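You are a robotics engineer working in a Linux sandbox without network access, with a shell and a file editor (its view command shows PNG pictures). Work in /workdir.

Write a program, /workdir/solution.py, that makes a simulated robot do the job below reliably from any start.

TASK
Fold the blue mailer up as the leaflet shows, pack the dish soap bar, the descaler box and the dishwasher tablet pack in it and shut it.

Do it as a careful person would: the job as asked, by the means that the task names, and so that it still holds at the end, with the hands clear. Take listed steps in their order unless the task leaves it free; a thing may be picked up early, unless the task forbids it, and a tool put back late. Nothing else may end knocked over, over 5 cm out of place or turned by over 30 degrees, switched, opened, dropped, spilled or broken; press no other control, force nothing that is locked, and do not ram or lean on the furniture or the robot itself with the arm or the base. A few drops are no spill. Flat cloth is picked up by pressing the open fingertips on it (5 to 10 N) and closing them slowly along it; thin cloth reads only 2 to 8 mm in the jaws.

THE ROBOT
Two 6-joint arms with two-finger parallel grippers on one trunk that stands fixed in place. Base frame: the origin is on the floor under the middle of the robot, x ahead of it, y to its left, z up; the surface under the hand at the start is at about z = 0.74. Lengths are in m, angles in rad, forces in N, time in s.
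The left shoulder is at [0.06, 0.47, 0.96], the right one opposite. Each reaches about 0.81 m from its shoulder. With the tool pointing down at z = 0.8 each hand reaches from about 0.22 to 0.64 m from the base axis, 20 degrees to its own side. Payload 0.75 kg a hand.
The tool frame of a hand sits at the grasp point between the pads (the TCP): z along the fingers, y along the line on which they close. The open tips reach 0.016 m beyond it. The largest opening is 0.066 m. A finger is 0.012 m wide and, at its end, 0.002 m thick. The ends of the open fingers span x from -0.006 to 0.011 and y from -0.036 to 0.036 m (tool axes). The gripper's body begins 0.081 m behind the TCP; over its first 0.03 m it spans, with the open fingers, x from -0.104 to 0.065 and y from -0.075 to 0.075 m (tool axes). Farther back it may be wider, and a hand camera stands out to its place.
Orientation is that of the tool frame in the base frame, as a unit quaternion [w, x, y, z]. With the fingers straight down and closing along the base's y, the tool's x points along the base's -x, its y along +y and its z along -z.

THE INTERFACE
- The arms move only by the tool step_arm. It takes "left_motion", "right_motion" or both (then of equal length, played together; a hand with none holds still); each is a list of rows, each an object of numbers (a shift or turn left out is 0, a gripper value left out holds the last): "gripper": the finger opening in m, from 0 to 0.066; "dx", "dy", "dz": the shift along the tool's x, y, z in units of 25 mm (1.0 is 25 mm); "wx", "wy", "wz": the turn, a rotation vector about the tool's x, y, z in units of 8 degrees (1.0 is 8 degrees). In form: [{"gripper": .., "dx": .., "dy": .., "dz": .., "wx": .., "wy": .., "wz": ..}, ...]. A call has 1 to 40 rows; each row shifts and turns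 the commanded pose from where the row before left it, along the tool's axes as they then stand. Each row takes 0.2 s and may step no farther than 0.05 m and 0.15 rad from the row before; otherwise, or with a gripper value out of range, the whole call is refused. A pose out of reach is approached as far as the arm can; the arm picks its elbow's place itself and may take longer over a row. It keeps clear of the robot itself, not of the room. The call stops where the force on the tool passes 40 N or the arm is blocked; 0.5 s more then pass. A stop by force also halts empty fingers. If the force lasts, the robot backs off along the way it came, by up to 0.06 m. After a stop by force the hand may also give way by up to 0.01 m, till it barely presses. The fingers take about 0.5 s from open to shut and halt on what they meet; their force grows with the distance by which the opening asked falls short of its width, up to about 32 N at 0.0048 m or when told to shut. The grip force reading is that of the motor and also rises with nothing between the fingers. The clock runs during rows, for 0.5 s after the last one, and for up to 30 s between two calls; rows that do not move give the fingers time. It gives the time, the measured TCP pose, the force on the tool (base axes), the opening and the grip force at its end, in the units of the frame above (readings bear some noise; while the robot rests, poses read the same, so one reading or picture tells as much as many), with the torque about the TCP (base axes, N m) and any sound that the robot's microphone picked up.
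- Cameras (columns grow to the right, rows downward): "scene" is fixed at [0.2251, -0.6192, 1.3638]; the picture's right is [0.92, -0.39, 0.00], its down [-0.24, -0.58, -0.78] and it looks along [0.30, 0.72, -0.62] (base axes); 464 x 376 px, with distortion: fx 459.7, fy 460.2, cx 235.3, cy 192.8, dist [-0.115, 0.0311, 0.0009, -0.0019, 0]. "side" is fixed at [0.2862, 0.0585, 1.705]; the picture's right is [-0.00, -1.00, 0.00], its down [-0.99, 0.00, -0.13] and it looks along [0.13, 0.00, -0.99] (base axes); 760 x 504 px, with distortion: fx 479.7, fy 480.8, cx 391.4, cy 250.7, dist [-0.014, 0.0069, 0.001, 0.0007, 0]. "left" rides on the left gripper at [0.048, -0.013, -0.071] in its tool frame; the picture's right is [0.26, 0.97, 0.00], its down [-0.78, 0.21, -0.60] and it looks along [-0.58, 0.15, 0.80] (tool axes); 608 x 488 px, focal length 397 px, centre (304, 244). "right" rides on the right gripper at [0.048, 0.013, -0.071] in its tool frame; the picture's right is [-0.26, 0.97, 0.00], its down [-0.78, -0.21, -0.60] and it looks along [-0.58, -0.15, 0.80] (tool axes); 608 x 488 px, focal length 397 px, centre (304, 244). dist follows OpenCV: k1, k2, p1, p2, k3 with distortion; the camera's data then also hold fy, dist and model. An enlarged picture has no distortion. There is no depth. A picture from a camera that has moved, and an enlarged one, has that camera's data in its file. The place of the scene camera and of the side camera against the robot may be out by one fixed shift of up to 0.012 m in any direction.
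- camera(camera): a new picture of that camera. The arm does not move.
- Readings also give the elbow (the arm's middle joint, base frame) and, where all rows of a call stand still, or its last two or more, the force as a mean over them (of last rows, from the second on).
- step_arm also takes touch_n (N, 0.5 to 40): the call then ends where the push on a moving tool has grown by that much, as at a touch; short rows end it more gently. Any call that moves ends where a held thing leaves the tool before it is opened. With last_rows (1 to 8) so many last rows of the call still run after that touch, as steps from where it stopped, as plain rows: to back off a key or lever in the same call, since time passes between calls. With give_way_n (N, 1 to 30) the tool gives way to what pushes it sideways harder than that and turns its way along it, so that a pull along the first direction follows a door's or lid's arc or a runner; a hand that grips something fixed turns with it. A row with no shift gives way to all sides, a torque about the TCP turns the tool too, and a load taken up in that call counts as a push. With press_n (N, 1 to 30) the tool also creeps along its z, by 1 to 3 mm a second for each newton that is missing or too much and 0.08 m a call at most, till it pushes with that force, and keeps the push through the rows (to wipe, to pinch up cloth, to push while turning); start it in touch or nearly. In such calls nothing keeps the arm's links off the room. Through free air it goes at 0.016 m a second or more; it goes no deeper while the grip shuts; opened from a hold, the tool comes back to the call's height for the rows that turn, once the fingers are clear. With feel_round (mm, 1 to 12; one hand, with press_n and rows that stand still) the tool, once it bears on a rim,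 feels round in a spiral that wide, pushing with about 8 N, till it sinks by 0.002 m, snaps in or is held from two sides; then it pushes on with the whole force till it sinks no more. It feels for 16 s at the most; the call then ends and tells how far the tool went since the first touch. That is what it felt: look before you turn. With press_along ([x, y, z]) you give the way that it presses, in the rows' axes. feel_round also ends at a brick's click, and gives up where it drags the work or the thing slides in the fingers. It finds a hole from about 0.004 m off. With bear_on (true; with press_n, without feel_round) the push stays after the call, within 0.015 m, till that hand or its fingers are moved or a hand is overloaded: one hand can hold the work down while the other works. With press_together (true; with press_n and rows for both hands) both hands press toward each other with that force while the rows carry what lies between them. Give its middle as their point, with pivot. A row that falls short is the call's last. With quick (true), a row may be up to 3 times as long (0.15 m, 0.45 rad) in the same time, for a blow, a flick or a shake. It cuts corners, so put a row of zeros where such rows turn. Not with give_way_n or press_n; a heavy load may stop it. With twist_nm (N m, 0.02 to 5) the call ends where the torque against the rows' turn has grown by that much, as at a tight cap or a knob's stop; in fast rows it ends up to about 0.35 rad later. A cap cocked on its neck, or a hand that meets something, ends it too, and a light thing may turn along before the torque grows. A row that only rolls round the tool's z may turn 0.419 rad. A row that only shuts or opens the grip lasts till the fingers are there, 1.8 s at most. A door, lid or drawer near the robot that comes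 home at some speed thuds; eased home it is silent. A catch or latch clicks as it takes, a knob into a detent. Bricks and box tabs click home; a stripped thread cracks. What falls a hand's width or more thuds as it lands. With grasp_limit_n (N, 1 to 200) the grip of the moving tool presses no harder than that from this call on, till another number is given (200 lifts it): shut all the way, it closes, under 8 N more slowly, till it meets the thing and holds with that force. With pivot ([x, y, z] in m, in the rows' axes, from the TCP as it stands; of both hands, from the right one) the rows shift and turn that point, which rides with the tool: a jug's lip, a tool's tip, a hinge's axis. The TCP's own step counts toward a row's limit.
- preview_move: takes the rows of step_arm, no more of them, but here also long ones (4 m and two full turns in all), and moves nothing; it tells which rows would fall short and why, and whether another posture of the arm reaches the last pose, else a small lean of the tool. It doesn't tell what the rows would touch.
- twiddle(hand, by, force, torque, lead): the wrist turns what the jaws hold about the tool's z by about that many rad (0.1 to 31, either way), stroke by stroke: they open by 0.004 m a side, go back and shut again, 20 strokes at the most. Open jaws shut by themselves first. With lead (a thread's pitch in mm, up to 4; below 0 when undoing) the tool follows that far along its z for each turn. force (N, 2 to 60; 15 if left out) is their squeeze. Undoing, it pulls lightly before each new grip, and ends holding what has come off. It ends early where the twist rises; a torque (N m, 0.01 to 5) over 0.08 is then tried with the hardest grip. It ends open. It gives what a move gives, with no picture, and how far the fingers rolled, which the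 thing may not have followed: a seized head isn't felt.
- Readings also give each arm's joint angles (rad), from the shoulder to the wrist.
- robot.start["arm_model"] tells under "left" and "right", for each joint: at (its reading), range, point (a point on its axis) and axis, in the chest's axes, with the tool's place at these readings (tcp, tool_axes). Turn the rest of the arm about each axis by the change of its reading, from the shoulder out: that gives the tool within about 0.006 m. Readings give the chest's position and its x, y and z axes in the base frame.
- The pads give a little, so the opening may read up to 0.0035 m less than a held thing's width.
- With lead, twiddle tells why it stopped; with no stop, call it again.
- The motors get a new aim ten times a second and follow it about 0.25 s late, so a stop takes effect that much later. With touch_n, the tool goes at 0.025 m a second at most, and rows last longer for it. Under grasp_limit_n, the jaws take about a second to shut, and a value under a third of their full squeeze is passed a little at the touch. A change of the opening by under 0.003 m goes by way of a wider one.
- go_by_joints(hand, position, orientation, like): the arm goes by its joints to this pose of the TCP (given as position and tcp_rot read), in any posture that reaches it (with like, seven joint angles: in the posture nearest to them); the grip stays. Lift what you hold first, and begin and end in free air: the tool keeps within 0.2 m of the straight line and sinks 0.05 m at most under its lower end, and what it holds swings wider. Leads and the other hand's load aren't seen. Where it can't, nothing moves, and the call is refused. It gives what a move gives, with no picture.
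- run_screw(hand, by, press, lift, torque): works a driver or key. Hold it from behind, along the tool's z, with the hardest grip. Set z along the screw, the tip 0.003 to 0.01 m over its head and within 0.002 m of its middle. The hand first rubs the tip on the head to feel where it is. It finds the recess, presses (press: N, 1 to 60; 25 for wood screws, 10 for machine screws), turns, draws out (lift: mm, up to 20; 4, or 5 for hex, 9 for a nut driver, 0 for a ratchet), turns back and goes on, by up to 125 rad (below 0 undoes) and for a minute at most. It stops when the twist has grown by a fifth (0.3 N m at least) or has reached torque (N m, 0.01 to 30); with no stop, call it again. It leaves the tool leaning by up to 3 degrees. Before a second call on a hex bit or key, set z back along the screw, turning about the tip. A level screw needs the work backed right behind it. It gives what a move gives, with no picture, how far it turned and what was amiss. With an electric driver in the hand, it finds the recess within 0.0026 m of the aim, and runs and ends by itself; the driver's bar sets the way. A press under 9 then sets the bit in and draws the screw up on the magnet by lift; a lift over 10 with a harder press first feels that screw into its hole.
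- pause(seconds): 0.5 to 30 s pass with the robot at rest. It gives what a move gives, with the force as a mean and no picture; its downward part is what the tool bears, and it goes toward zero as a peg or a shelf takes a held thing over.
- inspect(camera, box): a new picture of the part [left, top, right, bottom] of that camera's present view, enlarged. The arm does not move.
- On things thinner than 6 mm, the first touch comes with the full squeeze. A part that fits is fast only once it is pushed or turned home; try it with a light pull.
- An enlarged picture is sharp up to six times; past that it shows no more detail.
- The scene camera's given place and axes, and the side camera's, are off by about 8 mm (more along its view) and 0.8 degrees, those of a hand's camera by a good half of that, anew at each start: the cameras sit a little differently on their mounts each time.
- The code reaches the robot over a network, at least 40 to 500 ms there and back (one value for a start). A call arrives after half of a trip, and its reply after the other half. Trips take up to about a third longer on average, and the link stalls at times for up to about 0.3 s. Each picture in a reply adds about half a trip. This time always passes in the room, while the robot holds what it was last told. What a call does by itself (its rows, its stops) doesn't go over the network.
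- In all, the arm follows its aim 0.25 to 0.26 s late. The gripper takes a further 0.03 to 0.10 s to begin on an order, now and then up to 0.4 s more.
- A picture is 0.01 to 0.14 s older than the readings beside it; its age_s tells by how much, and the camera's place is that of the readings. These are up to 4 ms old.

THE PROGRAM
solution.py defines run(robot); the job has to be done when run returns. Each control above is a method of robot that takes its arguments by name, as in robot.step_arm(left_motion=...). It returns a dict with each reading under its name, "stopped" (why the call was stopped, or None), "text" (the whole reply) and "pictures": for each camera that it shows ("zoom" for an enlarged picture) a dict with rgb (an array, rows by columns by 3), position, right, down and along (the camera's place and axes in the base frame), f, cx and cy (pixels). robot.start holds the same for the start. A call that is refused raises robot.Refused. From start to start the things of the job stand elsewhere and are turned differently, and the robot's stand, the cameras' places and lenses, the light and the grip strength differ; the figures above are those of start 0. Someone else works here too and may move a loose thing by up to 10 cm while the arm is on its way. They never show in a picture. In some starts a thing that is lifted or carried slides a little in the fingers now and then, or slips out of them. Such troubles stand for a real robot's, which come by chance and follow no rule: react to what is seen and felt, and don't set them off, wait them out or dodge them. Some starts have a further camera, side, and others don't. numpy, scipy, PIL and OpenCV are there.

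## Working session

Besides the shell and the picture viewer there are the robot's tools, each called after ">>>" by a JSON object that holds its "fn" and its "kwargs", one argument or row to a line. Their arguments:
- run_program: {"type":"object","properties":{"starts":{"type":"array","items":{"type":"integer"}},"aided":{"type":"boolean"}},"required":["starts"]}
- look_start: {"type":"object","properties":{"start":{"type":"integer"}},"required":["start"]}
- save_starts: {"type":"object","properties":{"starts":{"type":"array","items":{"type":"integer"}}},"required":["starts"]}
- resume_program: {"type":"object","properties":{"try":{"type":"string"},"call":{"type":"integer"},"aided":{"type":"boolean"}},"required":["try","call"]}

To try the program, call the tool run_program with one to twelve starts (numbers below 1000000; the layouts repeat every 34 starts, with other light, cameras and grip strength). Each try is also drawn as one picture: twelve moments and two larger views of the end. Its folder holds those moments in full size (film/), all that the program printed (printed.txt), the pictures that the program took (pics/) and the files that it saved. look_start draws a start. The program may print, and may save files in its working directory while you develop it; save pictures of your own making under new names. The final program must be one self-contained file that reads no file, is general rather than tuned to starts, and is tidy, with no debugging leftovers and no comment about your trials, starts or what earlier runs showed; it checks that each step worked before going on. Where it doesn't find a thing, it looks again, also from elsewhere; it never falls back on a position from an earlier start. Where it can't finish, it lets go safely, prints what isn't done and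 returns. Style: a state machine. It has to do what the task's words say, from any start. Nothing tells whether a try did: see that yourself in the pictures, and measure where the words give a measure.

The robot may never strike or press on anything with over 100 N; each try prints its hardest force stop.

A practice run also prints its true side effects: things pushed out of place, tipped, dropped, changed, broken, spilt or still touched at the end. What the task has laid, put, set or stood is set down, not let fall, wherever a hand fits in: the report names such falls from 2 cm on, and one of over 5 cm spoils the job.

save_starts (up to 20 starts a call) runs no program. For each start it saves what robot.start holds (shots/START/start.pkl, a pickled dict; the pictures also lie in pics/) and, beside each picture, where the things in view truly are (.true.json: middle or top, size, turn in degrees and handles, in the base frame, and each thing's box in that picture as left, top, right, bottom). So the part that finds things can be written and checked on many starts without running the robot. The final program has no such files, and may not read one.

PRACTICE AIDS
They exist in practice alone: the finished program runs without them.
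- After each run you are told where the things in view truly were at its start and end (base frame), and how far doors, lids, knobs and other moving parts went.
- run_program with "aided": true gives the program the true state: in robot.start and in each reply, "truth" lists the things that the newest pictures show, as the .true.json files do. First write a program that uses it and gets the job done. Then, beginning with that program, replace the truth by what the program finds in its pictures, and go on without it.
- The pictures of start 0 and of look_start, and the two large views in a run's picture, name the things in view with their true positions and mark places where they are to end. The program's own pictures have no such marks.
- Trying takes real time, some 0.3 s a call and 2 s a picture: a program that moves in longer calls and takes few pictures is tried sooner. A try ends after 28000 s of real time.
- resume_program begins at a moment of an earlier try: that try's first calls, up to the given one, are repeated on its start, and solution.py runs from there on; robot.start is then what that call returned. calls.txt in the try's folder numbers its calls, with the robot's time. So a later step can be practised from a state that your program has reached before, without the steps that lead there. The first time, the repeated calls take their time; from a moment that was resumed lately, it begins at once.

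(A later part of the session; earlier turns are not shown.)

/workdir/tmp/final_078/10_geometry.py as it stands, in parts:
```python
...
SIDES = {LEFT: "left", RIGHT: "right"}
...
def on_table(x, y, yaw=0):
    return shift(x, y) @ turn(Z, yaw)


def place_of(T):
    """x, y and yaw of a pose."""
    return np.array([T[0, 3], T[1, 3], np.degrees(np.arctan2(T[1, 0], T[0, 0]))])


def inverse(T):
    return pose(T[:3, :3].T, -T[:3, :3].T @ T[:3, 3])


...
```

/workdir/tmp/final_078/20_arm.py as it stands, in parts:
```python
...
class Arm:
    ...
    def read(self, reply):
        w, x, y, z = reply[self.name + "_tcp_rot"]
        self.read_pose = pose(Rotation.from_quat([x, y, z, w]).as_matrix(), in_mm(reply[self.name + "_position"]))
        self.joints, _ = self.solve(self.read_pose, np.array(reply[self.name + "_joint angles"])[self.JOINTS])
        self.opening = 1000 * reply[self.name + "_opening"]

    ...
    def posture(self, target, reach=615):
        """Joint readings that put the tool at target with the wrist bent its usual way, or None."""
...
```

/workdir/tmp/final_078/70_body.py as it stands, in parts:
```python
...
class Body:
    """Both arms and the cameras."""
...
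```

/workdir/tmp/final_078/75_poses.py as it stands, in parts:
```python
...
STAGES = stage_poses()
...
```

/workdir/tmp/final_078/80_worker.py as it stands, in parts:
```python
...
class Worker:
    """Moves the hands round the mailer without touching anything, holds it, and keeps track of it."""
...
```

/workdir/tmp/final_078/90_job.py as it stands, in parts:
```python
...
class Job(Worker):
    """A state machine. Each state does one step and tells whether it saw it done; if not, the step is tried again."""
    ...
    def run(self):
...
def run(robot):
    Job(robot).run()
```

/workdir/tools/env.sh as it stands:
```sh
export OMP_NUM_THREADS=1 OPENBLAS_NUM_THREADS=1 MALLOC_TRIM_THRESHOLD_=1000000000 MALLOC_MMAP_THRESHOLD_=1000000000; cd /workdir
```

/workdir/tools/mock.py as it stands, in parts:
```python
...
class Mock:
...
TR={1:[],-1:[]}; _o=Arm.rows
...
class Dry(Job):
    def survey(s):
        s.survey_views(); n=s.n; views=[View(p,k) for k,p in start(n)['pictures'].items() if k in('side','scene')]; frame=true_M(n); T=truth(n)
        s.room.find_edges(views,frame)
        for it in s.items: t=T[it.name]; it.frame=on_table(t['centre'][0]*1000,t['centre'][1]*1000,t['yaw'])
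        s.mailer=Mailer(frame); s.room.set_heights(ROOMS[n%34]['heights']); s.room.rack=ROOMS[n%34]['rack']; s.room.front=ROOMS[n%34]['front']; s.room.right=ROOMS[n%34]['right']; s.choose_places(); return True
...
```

>>> {"fn": "run_program", "kwargs": {
  "starts": [219,245],
  "aided": true
}}

```text
start 219: the program ran to its end; ended at 979 s after 548 calls; force stops 0; side effects: parcel front is still touched; picture: runs/079_start219/film.png
truly, at the start (base frame, m): blue mailer middle [0.347, -0.048, 0.741], turned -129.0 degrees; dish soap bar middle [0.535, 0.175, 0.749], turned 43.0 degrees; blue mailer inside top [0.35, -0.05, 0.743], turned -129.0 degrees; descaler box middle [0.36, 0.237, 0.748], turned 81.0 degrees; dishwasher tablet pack middle [0.373, -0.308, 0.748], turned -9.0 degrees; blue mailer right back ear middle [0.343, -0.173, 0.741], turned to 0.0 degrees (shut 90.0, open 0.0); blue mailer right lid wing middle [0.405, -0.217, 0.741], turned to 0.0 degrees (shut 90.0, open 0.0); blue mailer back wall middle [0.407, -0.096, 0.741], turned to -0.0 degrees (shut 90.0, open 0.0); blue mailer lid middle [0.465, -0.144, 0.741], turned to -0.0 degrees (shut 90.0, open 0.0); blue mailer left front ear middle [0.35, 0.077, 0.741], turned to -0.0 degrees (shut 90.0, open 0.0); blue mailer right outer wall middle [0.274, -0.137, 0.741], turned to -0.0 degrees (shut 90.0, open 0.0); blue mailer right wall top middle [0.252, -0.165, 0.741], turned to -0.0 degrees (shut 90.0, open 0.0); blue mailer left outer wall middle [0.419, 0.042, 0.741], turned to -0.0 degrees (shut 90.0, open 0.0); blue mailer left wall top middle [0.441, 0.069, 0.741], turned to -0.0 degrees (shut 90.0, open 0.0); blue mailer tuck flap middle [0.521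, -0.189, 0.741], turned to -0.0 degrees (shut 90.0, open 0.0); blue mailer right inner wall middle [0.231, -0.191, 0.741], turned to -0.0 degrees (shut 90.0, open 0.0)
truly, at the end (base frame, m): blue mailer middle [0.369, -0.04, 0.742], turned -89.0 degrees; dish soap bar middle [0.615, 0.179, 0.749], turned -1.0 degrees; blue mailer inside top [0.373, -0.04, 0.743], turned -89.0 degrees; descaler box middle [0.329, 0.268, 0.748], turned 30.0 degrees; dishwasher tablet pack middle [0.373, -0.308, 0.748], turned -9.0 degrees; blue mailer front wall middle [0.323, -0.041, 0.773], turned to 89.4 degrees (shut 90.0, open 0.0); blue mailer right front ear middle [0.344, -0.121, 0.772], turned to 89.4 degrees (shut 90.0, open 0.0); blue mailer right wall top middle [0.37, -0.12, 0.805], turned to 81.1 degrees (shut 90.0, open 0.0); blue mailer right inner wall middle [0.37, -0.116, 0.775], turned to 98.1 degrees (shut 90.0, open 0.0); blue mailer right outer wall middle [0.37, -0.123, 0.773], turned to 89.6 degrees (shut 90.0, open 0.0); blue mailer right back ear middle [0.397, -0.119, 0.772], turned to 89.4 degrees (shut 90.0, open 0.0); blue mailer back wall middle [0.415, -0.039, 0.774], turned to 88.3 degrees (shut 90.0, open 0.0); blue mailer lid middle [0.416, -0.039, 0.849], turned to 0.8 degrees (shut 90.0, open 0.0); blue mailer right lid wing middle [0.418, -0.134, 0.848], turned to 0.1 degrees (shut 90.0, open 0.0); blue mailer left front ear middle [0.341, 0.04, 0.772], turned to 89.4 degrees (shut 90.0, open 0.0); blue mailer left inner wall middle [0.367, 0.037, 0.775], turned to 97.8 degrees (shut 90.0, open 0.0)
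truly, parts that move: blue mailer right back ear turns from 90 (shut) to 0 (open) degrees: 0 at the start, -50.9 to 143.1 on the way, 89.4 at the end; blue mailer right lid wing turns from 90 (shut) to 0 (open) degrees: 0 at the start, 0 to 0.2 on the way, 0.1 at the end; blue mailer back wall turns from 90 (shut) to 0 (open) degrees: -0 at the start, -0 to 155.7 on the way, 88.3 at the end; blue mailer lid turns from 90 (shut) to 0 (open) degrees: -0 at the start, -0.1 to 6.9 on the way, 0.8 at the end; blue mailer left front ear turns from 90 (shut) to 0 (open) degrees: -0 at the start, -48.8 to 140.9 on the way, 89.4 at the end; blue mailer right outer wall turns from 90 (shut) to 0 (open) degrees: -0 at the start, -0.1 to 90.4 on the way, 89.6 at the end; blue mailer right wall top turns from 90 (shut) to 0 (open) degrees: -0 at the start, -0 to 99.5 on the way, 81.1 at the end; blue mailer left outer wall turns from 90 (shut) to 0 (open) degrees: -0 at the start, -0.2 to 90.3 on the way, 89.6 at the end
calls 548 time 977.3 MB 324

start 245: the program ran to its end; ended at 90 s after 51 calls; force stops 0; side effects: none; picture: runs/079_start245/film.png
truly, at the start (base frame, m): blue mailer middle [0.298, -0.124, 0.741], turned -91.0 degrees; dish soap bar middle [0.611, 0.066, 0.749], turned -21.0 degrees; blue mailer inside top [0.302, -0.124, 0.743], turned -91.0 degrees; descaler box middle [0.472, 0.102, 0.748], turned 74.0 degrees; dishwasher tablet pack middle [0.47, -0.347, 0.748], turned 80.0 degrees; blue mailer left wall top middle [0.301, 0.026, 0.741], turned to -0.0 degrees (shut 90.0, open 0.0); blue mailer left inner wall middle [0.302, 0.06, 0.741], turned to -0.0 degrees (shut 90.0, open 0.0); blue mailer left outer wall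 middle [0.301, -0.009, 0.741], turned to -0.0 degrees (shut 90.0, open 0.0); blue mailer left back ear middle [0.376, -0.026, 0.741], turned to 0.0 degrees (shut 90.0, open 0.0); blue mailer right lid wing middle [0.447, -0.222, 0.741], turned to 0.0 degrees (shut 90.0, open 0.0); blue mailer right back ear middle [0.371, -0.225, 0.741], turned to 0.0 degrees (shut 90.0, open 0.0); blue mailer left lid wing middle [0.452, -0.033, 0.741], turned to 0.0 degrees (shut 90.0, open 0.0); blue mailer left front ear middle [0.225, -0.023, 0.741], turned to -0.0 degrees (shut 90.0, open 0.0); vent tube middle [0.372, 0.275, 0.8], turned -90.0 degrees; blue mailer right inner wall middle [0.294, -0.308, 0.741], turned to -0.0 degrees (shut 90.0, open 0.0); blue mailer right wall top middle [0.295, -0.274, 0.741], turned to -0.0 degrees (shut 90.0, open 0.0)
truly, at the end (base frame, m): blue mailer middle [0.298, -0.124, 0.741], turned -91.0 degrees; dish soap bar middle [0.611, 0.066, 0.749], turned -21.0 degrees; blue mailer inside top [0.302, -0.124, 0.743], turned -91.0 degrees; descaler box middle [0.599, 0.151, 0.748], turned 0.0 degrees; dishwasher tablet pack middle [0.47, -0.347, 0.748], turned 80.0 degrees; blue mailer right lid wing middle [0.447, -0.222, 0.741], turned to 0.0 degrees (shut 90.0, open 0.0); blue mailer right back ear middle [0.371, -0.225, 0.741], turned to 0.0 degrees (shut 90.0, open 0.0); blue mailer right inner wall middle [0.294, -0.308, 0.741], turned to -0.0 degrees (shut 90.0, open 0.0); vent tube middle [0.372, 0.275, 0.8], turned -90.0 degrees; blue mailer right wall top middle [0.295, -0.274, 0.741], turned to -0.0 degrees (shut 90.0, open 0.0); vent tube middle [0.442, 0.275, 0.8], turned -90.0 degrees; blue mailer right outer wall middle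 [0.295, -0.239, 0.741], turned to -0.0 degrees (shut 90.0, open 0.0); blue mailer lid middle [0.45, -0.127, 0.741], turned to -0.0 degrees (shut 90.0, open 0.0); vent tube middle [0.512, 0.275, 0.8], turned -90.0 degrees; blue mailer tuck flap middle [0.522, -0.129, 0.741], turned to -0.0 degrees (shut 90.0, open 0.0); blue mailer back wall middle [0.375, -0.126, 0.741], turned to -0.0 degrees (shut 90.0, open 0.0)
truly, parts that move: blue mailer left wall top turns from 90 (shut) to 0 (open) degrees: -0 at the start, -0 to -0 on the way, -0 at the end; blue mailer left inner wall turns from 90 (shut) to 0 (open) degrees: -0 at the start, -0 to -0 on the way, -0 at the end; blue mailer left outer wall turns from 90 (shut) to 0 (open) degrees: -0 at the start, -0 to -0 on the way, -0 at the end; blue mailer left back ear turns from 90 (shut) to 0 (open) degrees: 0 at the start, 0 to 0 on the way, 0 at the end; blue mailer right lid wing turns from 90 (shut) to 0 (open) degrees: 0 at the start, 0 to 0 on the way, 0 at the end; blue mailer right back ear turns from 90 (shut) to 0 (open) degrees: 0 at the start, 0 to 0 on the way, 0 at the end; blue mailer left lid wing turns from 90 (shut) to 0 (open) degrees: 0 at the start, 0 to 0 on the way, 0 at the end; blue mailer left front ear turns from 90 (shut) to 0 (open) degrees: -0 at the start, -0 to -0 on the way, -0 at the end
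Traceback (most recent call last):
  File "solution.py", line 2375, in run
    try: job.run()
         ~~~~~~~^^
  File "solution.py", line 1590, in run
    if self.step(self.state):
       ~~~~~~~~~^^^^^^^^^^^^
  File "solution.py", line 2415, in _step2
    ok=_ls(s,state)
  File "solution.py", line 2351, in _logged_step
    return _step(s, state)
  File "solution.py", line 1600, in step
    return getattr(self, method)(*arguments)
           ~~~~~~~~~~~~~~~~~~~~~^^^^^^^^^^^^
  File "solution.py", line 1712, in place_blank
    self.bring_to("lift front")
    ~~~~~~~~~~~~~^^^^^^^^^^^^^^
  File "solution.py", line 1777, in bring_to
    self.make_room(stage)
    ~~~~~~~~~~~~~~^^^^^^^
  File "solution.py", line 1709, in make_room
    self.put_aside(item, *self.get_over(item), stages)
    ~~~~~~~~~~~~~~^^^^^^^^^^^^^^^^^^^^^^^^^^^^^^^^^^^^
  File "solution.py", line 2171, in put_aside
    self.pick_up(side, item, lean)
    ~~~~~~~~~~~~^^^^^^^^^^^^^^^^^^
  File "solution.py", line 2117, in pick_up
    if self.tries < 2 and item.slide_in(self.body.hand_view(side), item.frame) is None:
                          ~~~~~~~~~~~~~^^^^^^^^^^^^^^^^^^^^^^^^^^^^^^^^^^^^^^^
  File "solution.py", line 2437, in _slide_in
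    if s.frame is not None: note("[near %s %.2f]"%(s.colour,s.scores),end="")
                                 ~~~~~~~~~~~~~~~~^~~~~~~~~~~~~~~~~~~~
TypeError: must be real number, not tuple

calls 51 time 90.0 MB 324
```

```bash
cd /workdir; cat runs/079_start219/probe.txt | cut -c1-230; cat runs/079_start219/states.txt | cut -c1-200 | tail -12; grep -n "scores" dev/aid.py dev/final/*.py | cut -c1-220
```

```text
405 raise_side:1929 | r tip -7 -223 150 err -1 0 -0 rot -0.0 0.1 0.1 F 3 1 -2 | -0 -2 0 t0 ba77 fr89
408 raise_side:1930 | l tip -45 52 67 err 1 1 -2 rot 0.6 -0.2 -0.4 F 2 -2 -3 | 2 4 1 t14 ba77 fr81 lo4
411 raise_side:1931 | r tip -8 -163 78 err -2 -2 -1 rot -0.2 0.1 0.1 F -1 -1 2 | 2 4 1 t15 ba77 fr81 lo4
414 raise_side:1934 | l tip -46 45 32 err 1 5 -1 rot 0.7 -0.8 -1.5 F -4 10 19 r tip -4 -133 120 err 2 -1 -1 rot -0.1 0.1 -0.4 F 1 0 -2 | 1 3 0 t0 ba77 fr89 ro48
417 raise_side:1936 | r tip -4 -74 143 err 2 -2 -2 rot -0.3 -0.1 -0.1 F -2 -2 2 | 1 3 0 t0 ba77 fr89 ro80
420 raise_side:1937 | r tip -4 -19 113 err 2 -1 0 rot 0.0 0.0 -0.4 F -1 -2 3 | 1 3 0 t0 ba77 fr89 ro90
423 raise_side:1938 | r tip -6 -182 156 err 0 -0 -2 rot 0.1 0.1 -0.3 F 2 2 -2 | 1 2 0 t0 ba77 fr89
426 nudge_back_wall:1945 | r tip 97 -122 187 err 0 -1 -2 rot -0.0 0.1 -0.2 F -2 -2 -0 | 2 2 0 t0 ba77 fr89
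429 nudge_back_wall:1947 | r tip 96 -37 189 err -0 1 0 rot 0.2 0.2 0.3 F -4 -2 1 | 2 1 0 t0 ba77 fr89
432 nudge_back_wall:1948 | r tip 20 -42 191 err 4 -3 2 rot 0.0 -0.4 -0.7 F 5 3 -1 | 1 1 0 t3 ba93 fr92
435 nudge_back_wall:1949 | r tip 68 -128 188 err 2 -2 -1 rot 0.2 0.2 -0.3 F 3 1 -1 | 2 0 0 t0 ba90 fr88
509 raise_side:1929 | l tip -6 210 166 err -0 0 -1 rot 0.3 0.5 0.2 F 2 -1 -2 | -0 0 0 t0 ba88 fr90 ro90
512 raise_side:1930 | r tip -47 -51 58 err -0 -1 -3 rot -0.8 0.3 0.3 F 1 1 0 | -3 -11 -1 t14 ba88 fr90 ro90
515 raise_side:1931 | l tip -8 158 86 err -2 -1 -2 rot 0.2 -0.2 -0.5 F -2 2 2 | -3 -11 -1 t14 ba88 fr90 ro90
518 raise_side:1934 | r tip -48 -38 45 err -1 -7 -2 rot -1.1 -0.8 1.5 F -3 -6 12 l tip -5 135 119 err 1 3 -2 rot 0.6 -0.1 0.1 F -0 2 -2 | -2 -6 0 t0 ba88 fr90 ro90
521 raise_side:1936 | l tip -6 74 144 err 0 3 -1 rot 0.3 -0.2 0.0 F -2 2 2 | -2 -6 0 t0 ba88 fr90 ro90
524 raise_side:1937 | l tip -5 18 116 err 1 1 4 rot 0.0 -0.5 -0.1 F -2 2 3 | -2 -6 0 t0 fr90 ro90
527 raise_side:1938 | l tip -6 183 158 err -0 1 0 rot 0.1 0.1 0.0 F 1 -1 -2 | -2 -5 0 t0 ba88 fr90 ro90
     ok 354 -23 0  
lift front wall #160      ok 355 -23 0  fr49 rfe16
lift back wall #201      ok 355 -22 0  ba31 fr49 rbe16 rfe16
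stand back wall up #245      ok 334 -28 -8  ba90 fr48 lbe-28 rbe-28 rfe16
stand front wall up #281 [drag 1 0 0 slid 6]     ok 369 -18 5  ba88 fr89 lbe-27 lfe-24 rfe-24
fold right ears in #352      ok 373 7 -1  ba77 fr89 lbe-27 lfe-23 rbe82 rfe82
raise right wall #402      ok 375 9 -1  ba90 fr88 lbe-27 lfe-22 rfe83 rt28
lock right wall #441 <click>     ok 377 9 -1  ba88 fr88 lbe-27 lfe-22 rfe89 ri98 rt81
fold left ears in #456      ok 369 -36 1  ba88 fr90 lfe81 rbe89 rfe89 ri98 ro90 rt81
raise left wall #506      ok 367 -40 1  ba88 fr90 lfe85 lt26 rbe89 rfe89 ri98 ro90 rt81
lock left wall #533 <click>     ok 369 -40 1  ba88 fr89 lfe89 li98 rbe89 rfe89 ri98 ro90 rt81
set box down #548 
dev/aid.py:44:    finally: note("[slide %s %.2f]"%(fmt(difference(np.eye(4),item.slide)*[1,1,1,57,57,57]),item.scores if np.isscalar(item.scores) else -1),end="")
dev/aid.py:57:    if s.frame is not None: note("[near %s %.2f]"%(s.colour,s.scores),end="")
dev/final/40_view.py:86:        scores = cv2.matchTemplate(seen, np.float32(inside / inside.sum() - 0.6 * around / around.sum()), cv2.TM_CCORR)
dev/final/40_view.py:87:        i, j = np.unravel_index(scores.argmax(), scores.shape)
dev/final/40_view.py:88:        if scores[i, j] > best[0]:
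dev/final/40_view.py:90:            best = (scores[i, j], on_table(xs[i + radius], ys[j + radius], yaw), patch[inside > 0].mean(),
dev/final/52_tracking.py:51:                scores = [self.cover(move) for move in moves]
dev/final/52_tracking.py:52:                if max(scores) < best + 20:
dev/final/52_tracking.py:54:                best, mailer = max(scores), moves[np.argmax(scores)]
dev/final/55_items.py:48:        self.scores = inside, around  # DEV
dev/final/55_items.py:64:            scores = cv2.matchTemplate(self.detail(view, frame @ move, 3), self.lettering, cv2.TM_CCOEFF_NORMED).max(1)
dev/final/55_items.py:65:            if scores.max() > best[0]:
dev/final/55_items.py:66:                best = scores.max(), move @ shift(x=scores.argmax() - 15)
dev/final/55_items.py:67:        self.scores = best[0]  # DEV
dev/final/55_items.py:86:        self.scores = inside, around  # DEV
```

```bash
cd /workdir; grep -l "raise_side" runs/*/probe.txt | tr '\n' ' '; echo; for d in runs/07[4-7]_*; do grep -h "raise_side" $d/moves.txt | awk -v d=$(basename $d) '{print d, $0}' | cut -c1-150; done | awk '{split($4,a,":"); k=$1; n[k]++; print n[k], $0}' | head -30
```

```text
runs/079_start219/probe.txt 
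1 074_start149 484 937s raise_side:1888 | L -47 40 33 e -3 0 0 r2.2 F 0 0 16 g2 | R -8 -222 148 e -2 1 -2 r0.5 F 0 1 1 g66 | 
2 074_start149 485 939s raise_side:1889 | L -46 51 66 e -2 0 -3 r0.6 F 2 -3 -2 g2 | R -8 -222 148 e -2 1 -2 r0.4 F -0 1 1 g66 | 
3 074_start149 486 941s raise_side:1890 | L -47 52 67 e -2 1 -3 r0.6 F 2 -3 -2 g2 | R -5 -162 78 e 1 -1 -0 r0.3 F -2 -1 1 g66 | 
4 074_start149 487 944s raise_side:1893 | L -45 44 33 e -1 4 -0 r1.6 F -5 9 20 g2 | R -2 -135 121 e 4 -2 -0 r0.9 F -0 -1 -2 g66 | 
5 074_start149 488 946s raise_side:1895 | L -45 44 33 e -1 4 -0 r1.8 F -5 8 19 g2 | R -1 -73 145 e 5 -1 0 r0.5 F -2 -2 1 g66 | 
6 074_start149 489 948s raise_side:1896 | L -45 44 33 e -0 4 -0 r1.8 F -5 9 20 g2 | R -1 -18 114 e 5 -0 2 r0.7 F -2 -2 3 g66 | 
7 074_start149 490 952s raise_side:1897 | L -44 44 33 e -0 3 -0 r1.9 F -4 9 19 g2 | R -5 -183 157 e 1 -1 -1 r0.5 F 2 2 -2 g66 | 
8 074_start149 495 967s raise_side:1901 | L -44 42 33 e 0 2 -0 r2.0 F -2 5 16 g2 | R -12 -170 137 e 0 -0 -1 r0.4 F 0 1 1 g66 | 
9 074_start149 497 971s raise_side:1901 | L -44 42 33 e 0 2 -0 r2.0 F -2 5 18 g2 | R -82 -128 154 e -0 -1 0 r0.8 F 2 2 -1 g66 | 
10 074_start149 566 1119s raise_side:1888 | L -6 209 166 e -0 -0 -1 r0.7 F 3 -1 -1 g66 | R -47 -31 47 e -1 -1 0 r2.7 F 1 0 6 g2 | 
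11 074_start149 567 1121s raise_side:1889 | L -6 209 166 e -0 0 -1 r0.5 F 2 -2 -2 g66 | R -47 -50 61 e -1 -0 -1 r0.7 F 1 1 2 g2 | 
12 074_start149 568 1124s raise_side:1890 | L -6 163 85 e 0 4 -3 r0.6 F -2 2 2 g66 | R -48 -50 61 e -1 -1 -2 r0.6 F 1 1 2 g2 | 
13 074_start149 569 1126s raise_side:1893 | L -6 137 118 e 0 5 -3 r0.9 F -1 2 -3 g66 | R -48 -33 47 e -1 -3 0 r2.1 F -4 -6 13 g2 | 
14 074_start149 570 1128s raise_side:1895 | L -5 76 142 e 1 4 -3 r0.7 F -3 4 2 g66 | R -47 -33 47 e -1 -3 0 r2.3 F -4 -5 12 g2 | 
15 074_start149 571 1131s raise_side:1896 | L -4 19 111 e 2 2 -2 r0.5 F -1 3 2 g66 | R -47 -33 47 e -1 -3 0 r2.4 F -4 -6 12 g2 | 
16 074_start149 572 1134s raise_side:1897 | L -5 183 155 e 1 1 -2 r0.5 F 2 -2 -1 g66 | R -47 -33 47 e -1 -3 0 r2.5 F -3 -4 12 g2 | 
17 074_start149 573 1141s raise_side:1901 | L -3 174 142 e 0 -1 -1 r0.4 F -3 1 0 g66 | R -47 -33 47 e -1 -3 0 r2.5 F -2 -3 11 g2 | 
18 074_start149 575 1145s raise_side:1901 | L -79 130 160 e -1 -1 -0 r0.4 F 1 1 -1 g66 | R -47 -32 47 e -0 -2 0 r2.6 F -2 -3 11 g2 | 
1 074_start151 422 761s raise_side:1888 | L -46 42 32 e -2 1 -2 r2.0 F -1 0 16 g2 | R -6 -224 149 e -0 -1 -1 r0.5 F 2 2 -2 g66 | 
2 074_start151 423 763s raise_side:1889 | L -46 52 66 e -2 0 -4 r0.9 F 2 -2 -2 g2 | R -6 -224 149 e -0 -1 -1 r0.4 F 3 0 -2 g66 | 
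3 074_start151 424 765s raise_side:1890 | L -46 52 66 e -2 0 -3 r0.9 F 2 -3 -2 g2 | R -8 -164 75 e -2 -2 -3 r0.5 F -2 -1 2 g66 | 
4 074_start151 425 768s raise_side:1893 | L -44 45 32 e 0 4 -2 r1.9 F -6 9 20 g2 | R -6 -135 119 e 0 -3 -2 r0.5 F -0 -1 -2 g66 | 
5 074_start151 426 770s raise_side:1895 | L -44 45 32 e 0 4 -2 r2.1 F -5 9 18 g2 | R -4 -74 143 e 2 -3 -2 r0.3 F -1 -3 1 g66 | 
6 074_start151 427 772s raise_side:1896 | L -44 44 32 e 1 4 -2 r2.1 F -4 8 19 g2 | R -4 -20 110 e 2 -3 -2 r0.6 F -1 -3 2 g66 | 
7 074_start151 428 775s raise_side:1897 | L -44 44 31 e 1 3 -2 r2.2 F -5 7 18 g2 | R -7 -181 156 e -1 1 -2 r0.6 F 2 1 -1 g66 | 
8 074_start151 433 790s raise_side:1901 | L -43 42 31 e 1 2 -2 r2.4 F -2 5 16 g2 | R -7 -164 137 e -0 1 -1 r0.2 F 1 0 1 g66 | 
9 074_start151 435 793s raise_side:1901 | L -43 42 31 e 1 2 -2 r2.4 F -2 4 16 g2 | R -79 -124 153 e -2 -0 1 r0.5 F 2 2 -0 g66 | 
10 074_start151 504 933s raise_side:1888 | L -9 209 164 e -3 -0 -3 r0.6 F 3 -1 -2 g65 | R -48 -32 47 e -2 -4 1 r2.0 F -0 0 9 g2 | 
11 074_start151 505 935s raise_side:1889 | L -9 210 164 e -3 0 -3 r0.6 F 2 -1 -1 g65 | R -46 -49 60 e -0 -2 -3 r0.7 F 1 0 1 g2 | 
12 074_start151 506 937s raise_side:1890 | L -10 160 88 e -4 1 -0 r0.3 F -1 2 1 g65 | R -46 -49 60 e -0 -2 -3 r0.5 F -0 0 -0 g2 | grep: runs/074_start147/moves.txt: No such file or directory
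grep: runs/074_start150/moves.txt: No such file or directory
grep: runs/074_start152/moves.txt: No such file or directory
grep: runs/074_start154/moves.txt: No such file or directory
grep: runs/074_start173/moves.txt: No such file or directory
```

```bash
cd /workdir; sed -n 1,150p dev/final/20_arm.py | grep -n -A22 "def solve\|def posture\|def is_easy\|def trace" | cut -c1-170 | head -90; cat tools/mock.py | head -c 6000
```

```text
79:    def solve(self, target, q):
80-        for _ in range(25):
81-            T, points, axes = self.chain(q)
82-            error = difference(T, target) * self.PER_METRE
83-            if np.abs(error).max() < 2e-5:
84-                break
85-            J = np.hstack([np.cross(axes, T[:3, 3] - points), axes]).T * self.PER_METRE[:, None]
86-            step = np.linalg.solve(J.T @ J + 1e-5 * np.eye(6), J.T @ error)
87-            q = q + step * min(1, 0.4 / np.abs(step).max())
88-        return q, np.abs(error).max() < 1e-3
89-
90-    def pose_at(self, q):
91-        return self.base @ self.chain(q + self.offsets)[0]
92-
93-    @property
94-    def pose(self):
95-        return self.pose_at(self.joints)
96-
97-    @property
98-    def aim(self):
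99-        return self.pose_at(self.goal)
100-
101-    def allows(self, q, margin=0.03):
--
104:    def posture(self, target, reach=615):
105-        """Joint readings that put the tool at target with the wrist bent its usual way, or None."""
106-        target = inverse(self.base) @ target
107-        if np.linalg.norm(apply(target, -200 * Z) - self.points[1]) > reach:
108-            return None
109-        for roll, spin in ((0, 0), (1.3, -2), (-1.3, 2)):
110-            q, found = self.solve(target, np.array([0.9, 0.4, 1.8, roll, 0.9, spin]))
111-            if q[4] < 0:
112-                q, found = self.solve(target, q + [0, 0, 0, np.pi, -2 * q[4], np.pi])
113-            q = (q - self.offsets + np.pi) % (2 * np.pi) - np.pi
114-            if found and self.allows(q):
115-                return q
116-        return None
117-
118:    def is_easy(self, target):
119-        """Whether the arm reaches target with room to spare in all joints."""
120-        q = self.posture(target, 603)
121-        return q is not None and q[4] > 0.25 and self.allows(q, np.array([0.1, 0.1, 0.1, 0.3, 0.1, 0.1]))
122-
123:    def trace(self, poses):
124-        """Joint readings along poses that follow on from the present aim."""
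125-        q, path = self.goal + self.offsets, []
126-        for T in poses:
127-            q, found = self.solve(inverse(self.base) @ T, q)
128-            if not (found and self.allows(q - self.offsets)):
129-                raise Trouble(f"the {self.name} arm cannot reach {np.round(T[:3, 3])}")
130-            path.append(q - self.offsets)
131-        return path
132-
133-    def order_for(self, q):
134-        """The joint angles to ask for so that the arm rests at q, bearing its weight and pushing with its load."""
135-        T, points, axes = self.chain(q)
136-        levers = [np.cross(axes, p - points) / 1000 for p in (points[2], points[4], apply(T, [-50, 0, -120]), T[:3, 3])]
137-        index = np.arange(6)
138-        sag = self.SAG * (0.6 * levers[0][:, 2] * (index < 2) + 1.12 * levers[1][:, 2] * (index < 3) + levers[2][:, 2])
139-        lag = self.FRICTION_LAG + 0.41 * np.abs(sag) * (index < 3)
140-        return q + sag + levers[3] @ self.load / self.STIFFNESS + self.drift * lag + self.trim
141-
142-    def subdivided(self, path, pace, swing):
143-        """The joint path with points put in, so that the tool steps no more than pace mm and swing rad."""
144-        points, a = [], self.goal
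145-        for b in path:
"""mock.py START... : dry run of the Job with perfect vision; prints troubles and near misses"""
exec(open('/workdir/tools/fl.py').read())
import traceback, collections
VERB=os.environ.get("V"); NOISE=os.environ.get("N"); RNG=np.random.default_rng(int(NOISE or 0))
class Mock:
    class Refused(Exception): pass
    def __init__(s,n): s.start=start(n); s.r={k:v for k,v in s.start.items()}; s.r['stopped']=None; s.r['text']=''; s.t=0; s.n=0; s.pics=0; s.notes={}
    def note(s,kind,v):
        w=[f.name for f in traceback.extract_stack() if f.name in vars(Job) or f.name in('look','survey_views')]; k=(s.job.state,w[-1],kind)
        s.notes[k]=min(s.notes.get(k,999),round(v))
    def step_arm(s,**kw):
        j=s.job; s.n+=1; n=max(len(v) for k,v in kw.items() if k.endswith('motion')); s.t+=0.8+0.2*n; G={}
        for side,a in j.arms.items():
            rows=kw.get(a.name+'_motion',[]); G[side]=[]
            for row in rows:
                d=np.array([row.get(k,0) for k in ('dx','dy','dz')])*25; w=np.array([row.get(k,0) for k in ('wx','wy','wz')])*np.radians(8)
                assert np.linalg.norm(d)<=50 and np.linalg.norm(w)<=0.15,(d,w)
                q=TR[side].pop(0)
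                if 'gripper' in row: assert 0<=row['gripper']<=.066; s.r[a.name+'_opening']=row['gripper']
                G[side].append((q,s.r[a.name+'_opening']*1000))
                getattr(s,'zs',[]).append(a.pose_at(q)[2,3])
                if abs(q[4])<0.22: s.note('q5',np.degrees(q[4]))
            if rows:
                T=a.chain(q)[0]; x,y,z,w=Rotation.from_matrix(T[:3,:3]).as_quat(); s.r.update({a.name+'_position':T[:3,3]/1000+TABLE_TOP,a.name+'_tcp_rot':[w,x,y,z],a.name+'_joint angles':np.insert(q,2,0)})
            else: G[side]=[(a.joints,a.opening)]*n
        its=[i.points() for i in j.items if i.frame is not None and not i.packed]; tree=cKDTree(np.vstack(its)) if its else None
        for i in range(0,n):
            P={k:j.arms[k].shape(G[k][i][0],max(G[k][i][1],j.arms[k].grip if len(j.arms[k].held) else 0)) for k in G}
            g=cKDTree(P[1]).query(P[-1],distance_upper_bound=30)[0].min()
            if g<12: s.note('arms',g)
            for k in G:
                if SIDES[k]+'_motion' not in kw: continue
                c=j.room.clearance(P[k])
                if c<8:
                    p=P[k][np.argmin([j.room.clearance(p[None]) for p in P[k]])]; s.note('plate' if p[0]<200 else 'rack' if p[1]>j.room.rack-30 else 'leaflet',c)
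                if P[k][:,2].min()<-2: s.note('low',P[k][:,2].min())
                if tree and not any(f.name in('pick_up','set_down','draw_in') for f in traceback.extract_stack()):
                    g=tree.query(P[k],distance_upper_bound=30)[0].min()
                    if g<6: s.note('item',g)
        r=dict(s.r)
        for side,a in j.arms.items():
            if r[a.name+'_opening']==0:
                r[a.name+'_opening']=0.002
                for it in j.items:
                    if j.holds[side] is it or it.frame is not None and not it.packed and np.linalg.norm(it.frame[:3,3]-1000*(r[a.name+'_position']-TABLE_TOP))<30: r[a.name+'_opening']=it.size[1]/1000
        if kw.get('grasp_limit_n')==10: r['heard']='click'
        return r
    def go_by_joints(s,**k): s.t+=1.5; return dict(s.r)
    def pause(s,seconds): s.t+=seconds; return dict(s.r)
TR={1:[],-1:[]}; _o=Arm.rows
def rows(a,path,load): TR[a.side]+=list(path); return _o(a,path,load)
Arm.rows=rows
def nopic(b,*a,**k): b.robot.pics+=1; b.robot.t+=.5
Body.hand_view=Body.fixed_view=nopic
class Dry(Job):
    def survey(s):
        s.survey_views(); n=s.n; views=[View(p,k) for k,p in start(n)['pictures'].items() if k in('side','scene')]; frame=true_M(n); T=truth(n)
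        s.room.find_edges(views,frame)
        for it in s.items: t=T[it.name]; it.frame=on_table(t['centre'][0]*1000,t['centre'][1]*1000,t['yaw'])
        s.mailer=Mailer(frame); s.room.set_heights(ROOMS[n%34]['heights']); s.room.rack=ROOMS[n%34]['rack']; s.room.front=ROOMS[n%34]['front']; s.room.right=ROOMS[n%34]['right']; s.choose_places(); return True
    def calibrate_on(s,views,frame,least): s.ncal=len(views); return frame
    def track(s,views): return s.mailer.changed(s.mailer.frame@on_table(*RNG.normal(size=3)*[2,2,0.6])) if NOISE else s.mailer
    def sight_item(s,side,item): return True
    def step(s,state):
        t=s.body.robot.t; c=time.process_time(); ok=Job.step(s,state)
        if VERB: print('  ',state,ok,'%ds cpu %.1f'%(s.body.robot.t-t,time.process_time()-c))
        if not ok: s.tries=s.TRIES-1
        return ok
    def give_up(s): print('   GAVE UP at',s.state)
    def recover(s,look=True): pass
    def set_down(s,side,item,frame,h):
        if h<70: print('   park',s.state[:8],item.lean,item.name[:8],SIDES[side],place_of(frame).round())
        Job.set_down(s,side,item,frame,h)
    def bring_over(s,side,item,frame,offset):
        s.body.robot.zs=[]; Job.bring_over(s,side,item,frame,offset); z=s.body.robot.zs
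        if os.environ.get("C"): print('   carry',item.name[:8],SIDES[side],'box' if offset[2]>50 else 'aside',len(z),'rows, top %d, mean %d'%(max(z),np.mean(z)))
    def draw_in(s,item):
        a=place_of(item.frame); Job.draw_in(s,item); print('   draw',item.name[:8],a.round(),place_of(item.frame).round())
Item.shows_in=lambda *a:True; Item.detail=lambda *a:None; Item.slide_in=lambda *a:np.eye(4)
ROOMS=pickle.load(open('/workdir/tmp/rooms.pkl','rb'))
if __name__=='__main__':
  for n in map(int,sys.argv[1:]):
    m=Mock(n); j=m.job=Dry(m); j.n=n; TR[1].clear(); TR[-1].clear(); c=time.process_time(); R=ROOMS[n%34]
    print('start',n,place_of(true_M(n)).round(),'front',R['front'],'right',R['right'],'rack',R['rack'])
    try: j.run()
    except Exception: print(traceback.format_exc()[-900:])
    print('   ',*[np.int32(place_of(p).round()) for p in j.places.values()],'cal',getattr(j,'ncal',0),'calls',m.n,'pics',m.pics,'t %d cpu %d'%(m.t,time.process_time()-c))
    for k,v in m.notes.items(): print('    ',*k,v)
    sys.stdo
```

```bash
cd /workdir; sed -i '57s/%.2f\]"%(s.colour,s.scores)/%.2f]"%(s.colour,s.scores if np.isscalar(s.scores) else -1)/' dev/aid.py; cat > tools/audit.py <<'E'
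"""audit.py LAYOUTS: commanded poses that are out of reach near the chosen places though the stage's listed poses are not"""
src=open('/workdir/tools/mock.py').read().split("if __name__")[0]; exec(src)
ST={"lift the front wall":"lift front","lift the back wall":"lift back","stand the back wall up":"stand back","stand the front wall up":"stand front"}
ST|={k:("right" if "right" in k else "left") for k in Job.STATES if "ears" in k or "raise" in k or "lock" in k}
ST|={k:"closing" for k in ("fold the left wing","fold the right wing","fold the tuck flap","shut the lid")}
REC=collections.defaultdict(list)
_m=Body.move
def mv(b,targets,*a,**k):
    j=b.robot.job; fs=[f for f in traceback.extract_stack() if f.name in vars(Job) or f.name in vars(Worker)]; names=[f.name for f in fs]
    if j.state in ST and not {'drag','carry','make_room','withdraw'}&set(names):
        w=[f for f in fs if f.name in vars(Job)][-1]
        for side,ps in targets.items():
            for i,T in enumerate(ps): REC[ST[j.state]].append((side,inverse(j.mailer.frame)@T,"%s:%d.%d"%(w.name,w.lineno,i)))
    return _m(b,targets,*a,**k)
Body.move=mv
_r=Worker.reach
def rc(s,side,T,grip):
    if s.state in ST and not {'drag','carry','make_room'}&{f.name for f in traceback.extract_stack()}:
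        w=[f for f in traceback.extract_stack() if f.name in vars(Job)][-1]; REC[ST[s.state]].append((side,T,"%s:%d.reach"%(w.name,w.lineno)))
    return _r(s,side,T,grip)
Worker.reach=rc
def new(n):
    m=Mock(n); j=m.job=Dry(m); j.n=n; TR[1].clear(); TR[-1].clear(); return j
j=new(0); j.run(); Body.move=_m; Worker.reach=_r
for n in map(int,sys.argv[1:]):
    j=new(n); j.survey()
    for stage,P in j.places.items():
        bad=collections.Counter(); ok=0
        for d in ((0,0,0),(-8,-8,4),(-8,-8,-4),(8,8,4),(8,8,-4),(-8,8,4),(8,-8,-4),(-8,8,-4),(8,-8,4)):
            F=P@on_table(*d)
            if not all(j.arms[s].posture(F@T) is not None for s,T,_ in STAGES[stage]): continue
            ok+=1
            for s,T,w in REC[stage]:
                if j.arms[s].posture(F@T) is None: bad[SIDES[s][0]+' '+w]+=1
        if bad or ok<9: print(n,stage,place_of(P).round(),'ok',ok,dict(bad)); sys.stdout.flush()
E
. tools/env.sh; (python3 tools/audit.py $(seq 0 2 33) > tmp/au0.txt 2>&1 &); python3 tools/audit.py $(seq 1 2 33) > tmp/au1.txt 2>&1; sleep 20; cat tmp/au0.txt tmp/au1.txt | grep -v park | cut -c1-260 | head -c 9000
```

```text
0 left [375. -10.   0.] ok 5 {}
0 stand back [365.   0.   0.] ok 6 {}
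0 right [375.  10.   0.] ok 5 {}
2 left [375. -10.   0.] ok 5 {}
2 stand back [365.   0.   0.] ok 6 {}
2 right [375.  10.   0.] ok 5 {}
4 left [375. -10.   0.] ok 5 {}
4 right [375.  10.   0.] ok 5 {}
6 left [375. -10.   0.] ok 5 {}
6 right [375.  10.   0.] ok 5 {}
8 lift back [355. -10. -10.] ok 8 {}
8 right [365.  20.   0.] ok 7 {}
10 left [375. -10.   0.] ok 5 {}
12 lift back [355. -30.   0.] ok 8 {}
12 right [415. -60. -10.] ok 5 {}
14 closing [385. -50.   0.] ok 8 {}
14 stand back [395. -70.   0.] ok 7 {}
14 lift back [365. -20.   0.] ok 8 {}
16 left [375. -10.   0.] ok 5 {}
16 stand back [365.   0.   0.] ok 6 {}
16 right [375.  10.   0.] ok 5 {}
18 closing [405. -40.   0.] ok 8 {}
18 stand back [375. -30.   0.] ok 7 {}
18 lift back [375. -10.   0.] ok 8 {}
18 right [375.  10.   0.] ok 5 {}
20 stand back [375. -40.   0.] ok 7 {}
20 lift back [365. -20.   0.] ok 8 {}
20 right [375.  10.   0.] ok 5 {}
22 left [375. -10.   0.] ok 5 {}
22 stand back [365. -10.   0.] ok 7 {}
22 right [375.  10.   0.] ok 5 {}
24 left [375. -10.   0.] ok 5 {}
24 stand back [365.   0.   0.] ok 6 {}
24 right [375.  10.   0.] ok 5 {}
26 lift back [365. -20.   0.] ok 8 {}
28 closing [335. -70.   0.] ok 8 {}
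28 lift back [365. -20.   0.] ok 8 {}
28 right [415. -60. -10.] ok 5 {}
30 closing [365. -60.   0.] ok 8 {}
30 lift back [355. -30.   0.] ok 8 {}
32 left [375. -20.   0.] ok 7 {}
1 closing [385. -10.  10.] ok 8 {}
1 right [385.  10.   0.] ok 5 {}
3 left [ 365. -130.    0.] ok 6 {}
3 closing [335. -70.   0.] ok 8 {}
3 lift back [345. -40.   0.] ok 8 {}
3 right [425. -50. -10.] ok 6 {}
5 closing [385. -50.   0.] ok 8 {}
5 stand back [385. -50.   0.] ok 7 {}
5 lift back [385.   0.   0.] ok 8 {}
5 right [385.  10.   0.] ok 5 {}
7 closing [335. -80. -10.] ok 8 {}
7 stand back [395. -70.   0.] ok 7 {}
7 lift back [365. -20.   0.] ok 8 {}
9 stand back [375. -50.   0.] ok 8 {}
9 lift back [365. -20.   0.] ok 8 {}
9 right [375.  10.   0.] ok 5 {}
11 left [375. -10.   0.] ok 5 {}
11 stand back [365.   0.   0.] ok 6 {}
11 right [375.  10.   0.] ok 5 {}
13 right [375.  10.   0.] ok 5 {}
15 left [375. -30.   0.] ok 8 {}
15 right [375.  10.   0.] ok 5 {}
17 stand back [375. -40.   0.] ok 7 {}
17 lift back [365. -20.   0.] ok 8 {}
17 right [375.  10.   0.] ok 5 {}
19 left [375. -10.   0.] ok 5 {}
19 stand back [365.   0.   0.] ok 6 {}
19 right [375.  10.   0.] ok 5 {}
21 left [375. -10.   0.] ok 5 {}
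21 stand back [365.   0.   0.] ok 6 {}
21 right [375.  10.   0.] ok 5 {}
23 left [ 365. -120.    0.] ok 8 {}
23 closing [365. -60.   0.] ok 8 {}
23 right [425. -50. -10.] ok 6 {}
25 left [375. -10.   0.] ok 5 {}
25 stand back [365.   0.   0.] ok 6 {}
25 right [375.  10.   0.] ok 5 {}
27 left [375. -30.   0.] ok 8 {}
27 stand back [375. -30.   0.] ok 7 {}
27 lift back [375. -10.   0.] ok 8 {}
27 right [375.  10.   0.] ok 5 {}
29 left [375. -10.   0.] ok 5 {}
29 stand back [365.   0.   0.] ok 6 {}
29 right [375.  10.   0.] ok 5 {}
31 left [385. -10.   0.] ok 5 {}
31 stand back [385. -50.   0.] ok 7 {}
31 lift back [385.   0.   0.] ok 8 {}
31 right [385.  10.   0.] ok 5 {}
33 left [375. -10.   0.] ok 5 {}
33 stand back [365.   0.   0.] ok 6 {}
33 right [375.  10.   0.] ok 5 {}
```

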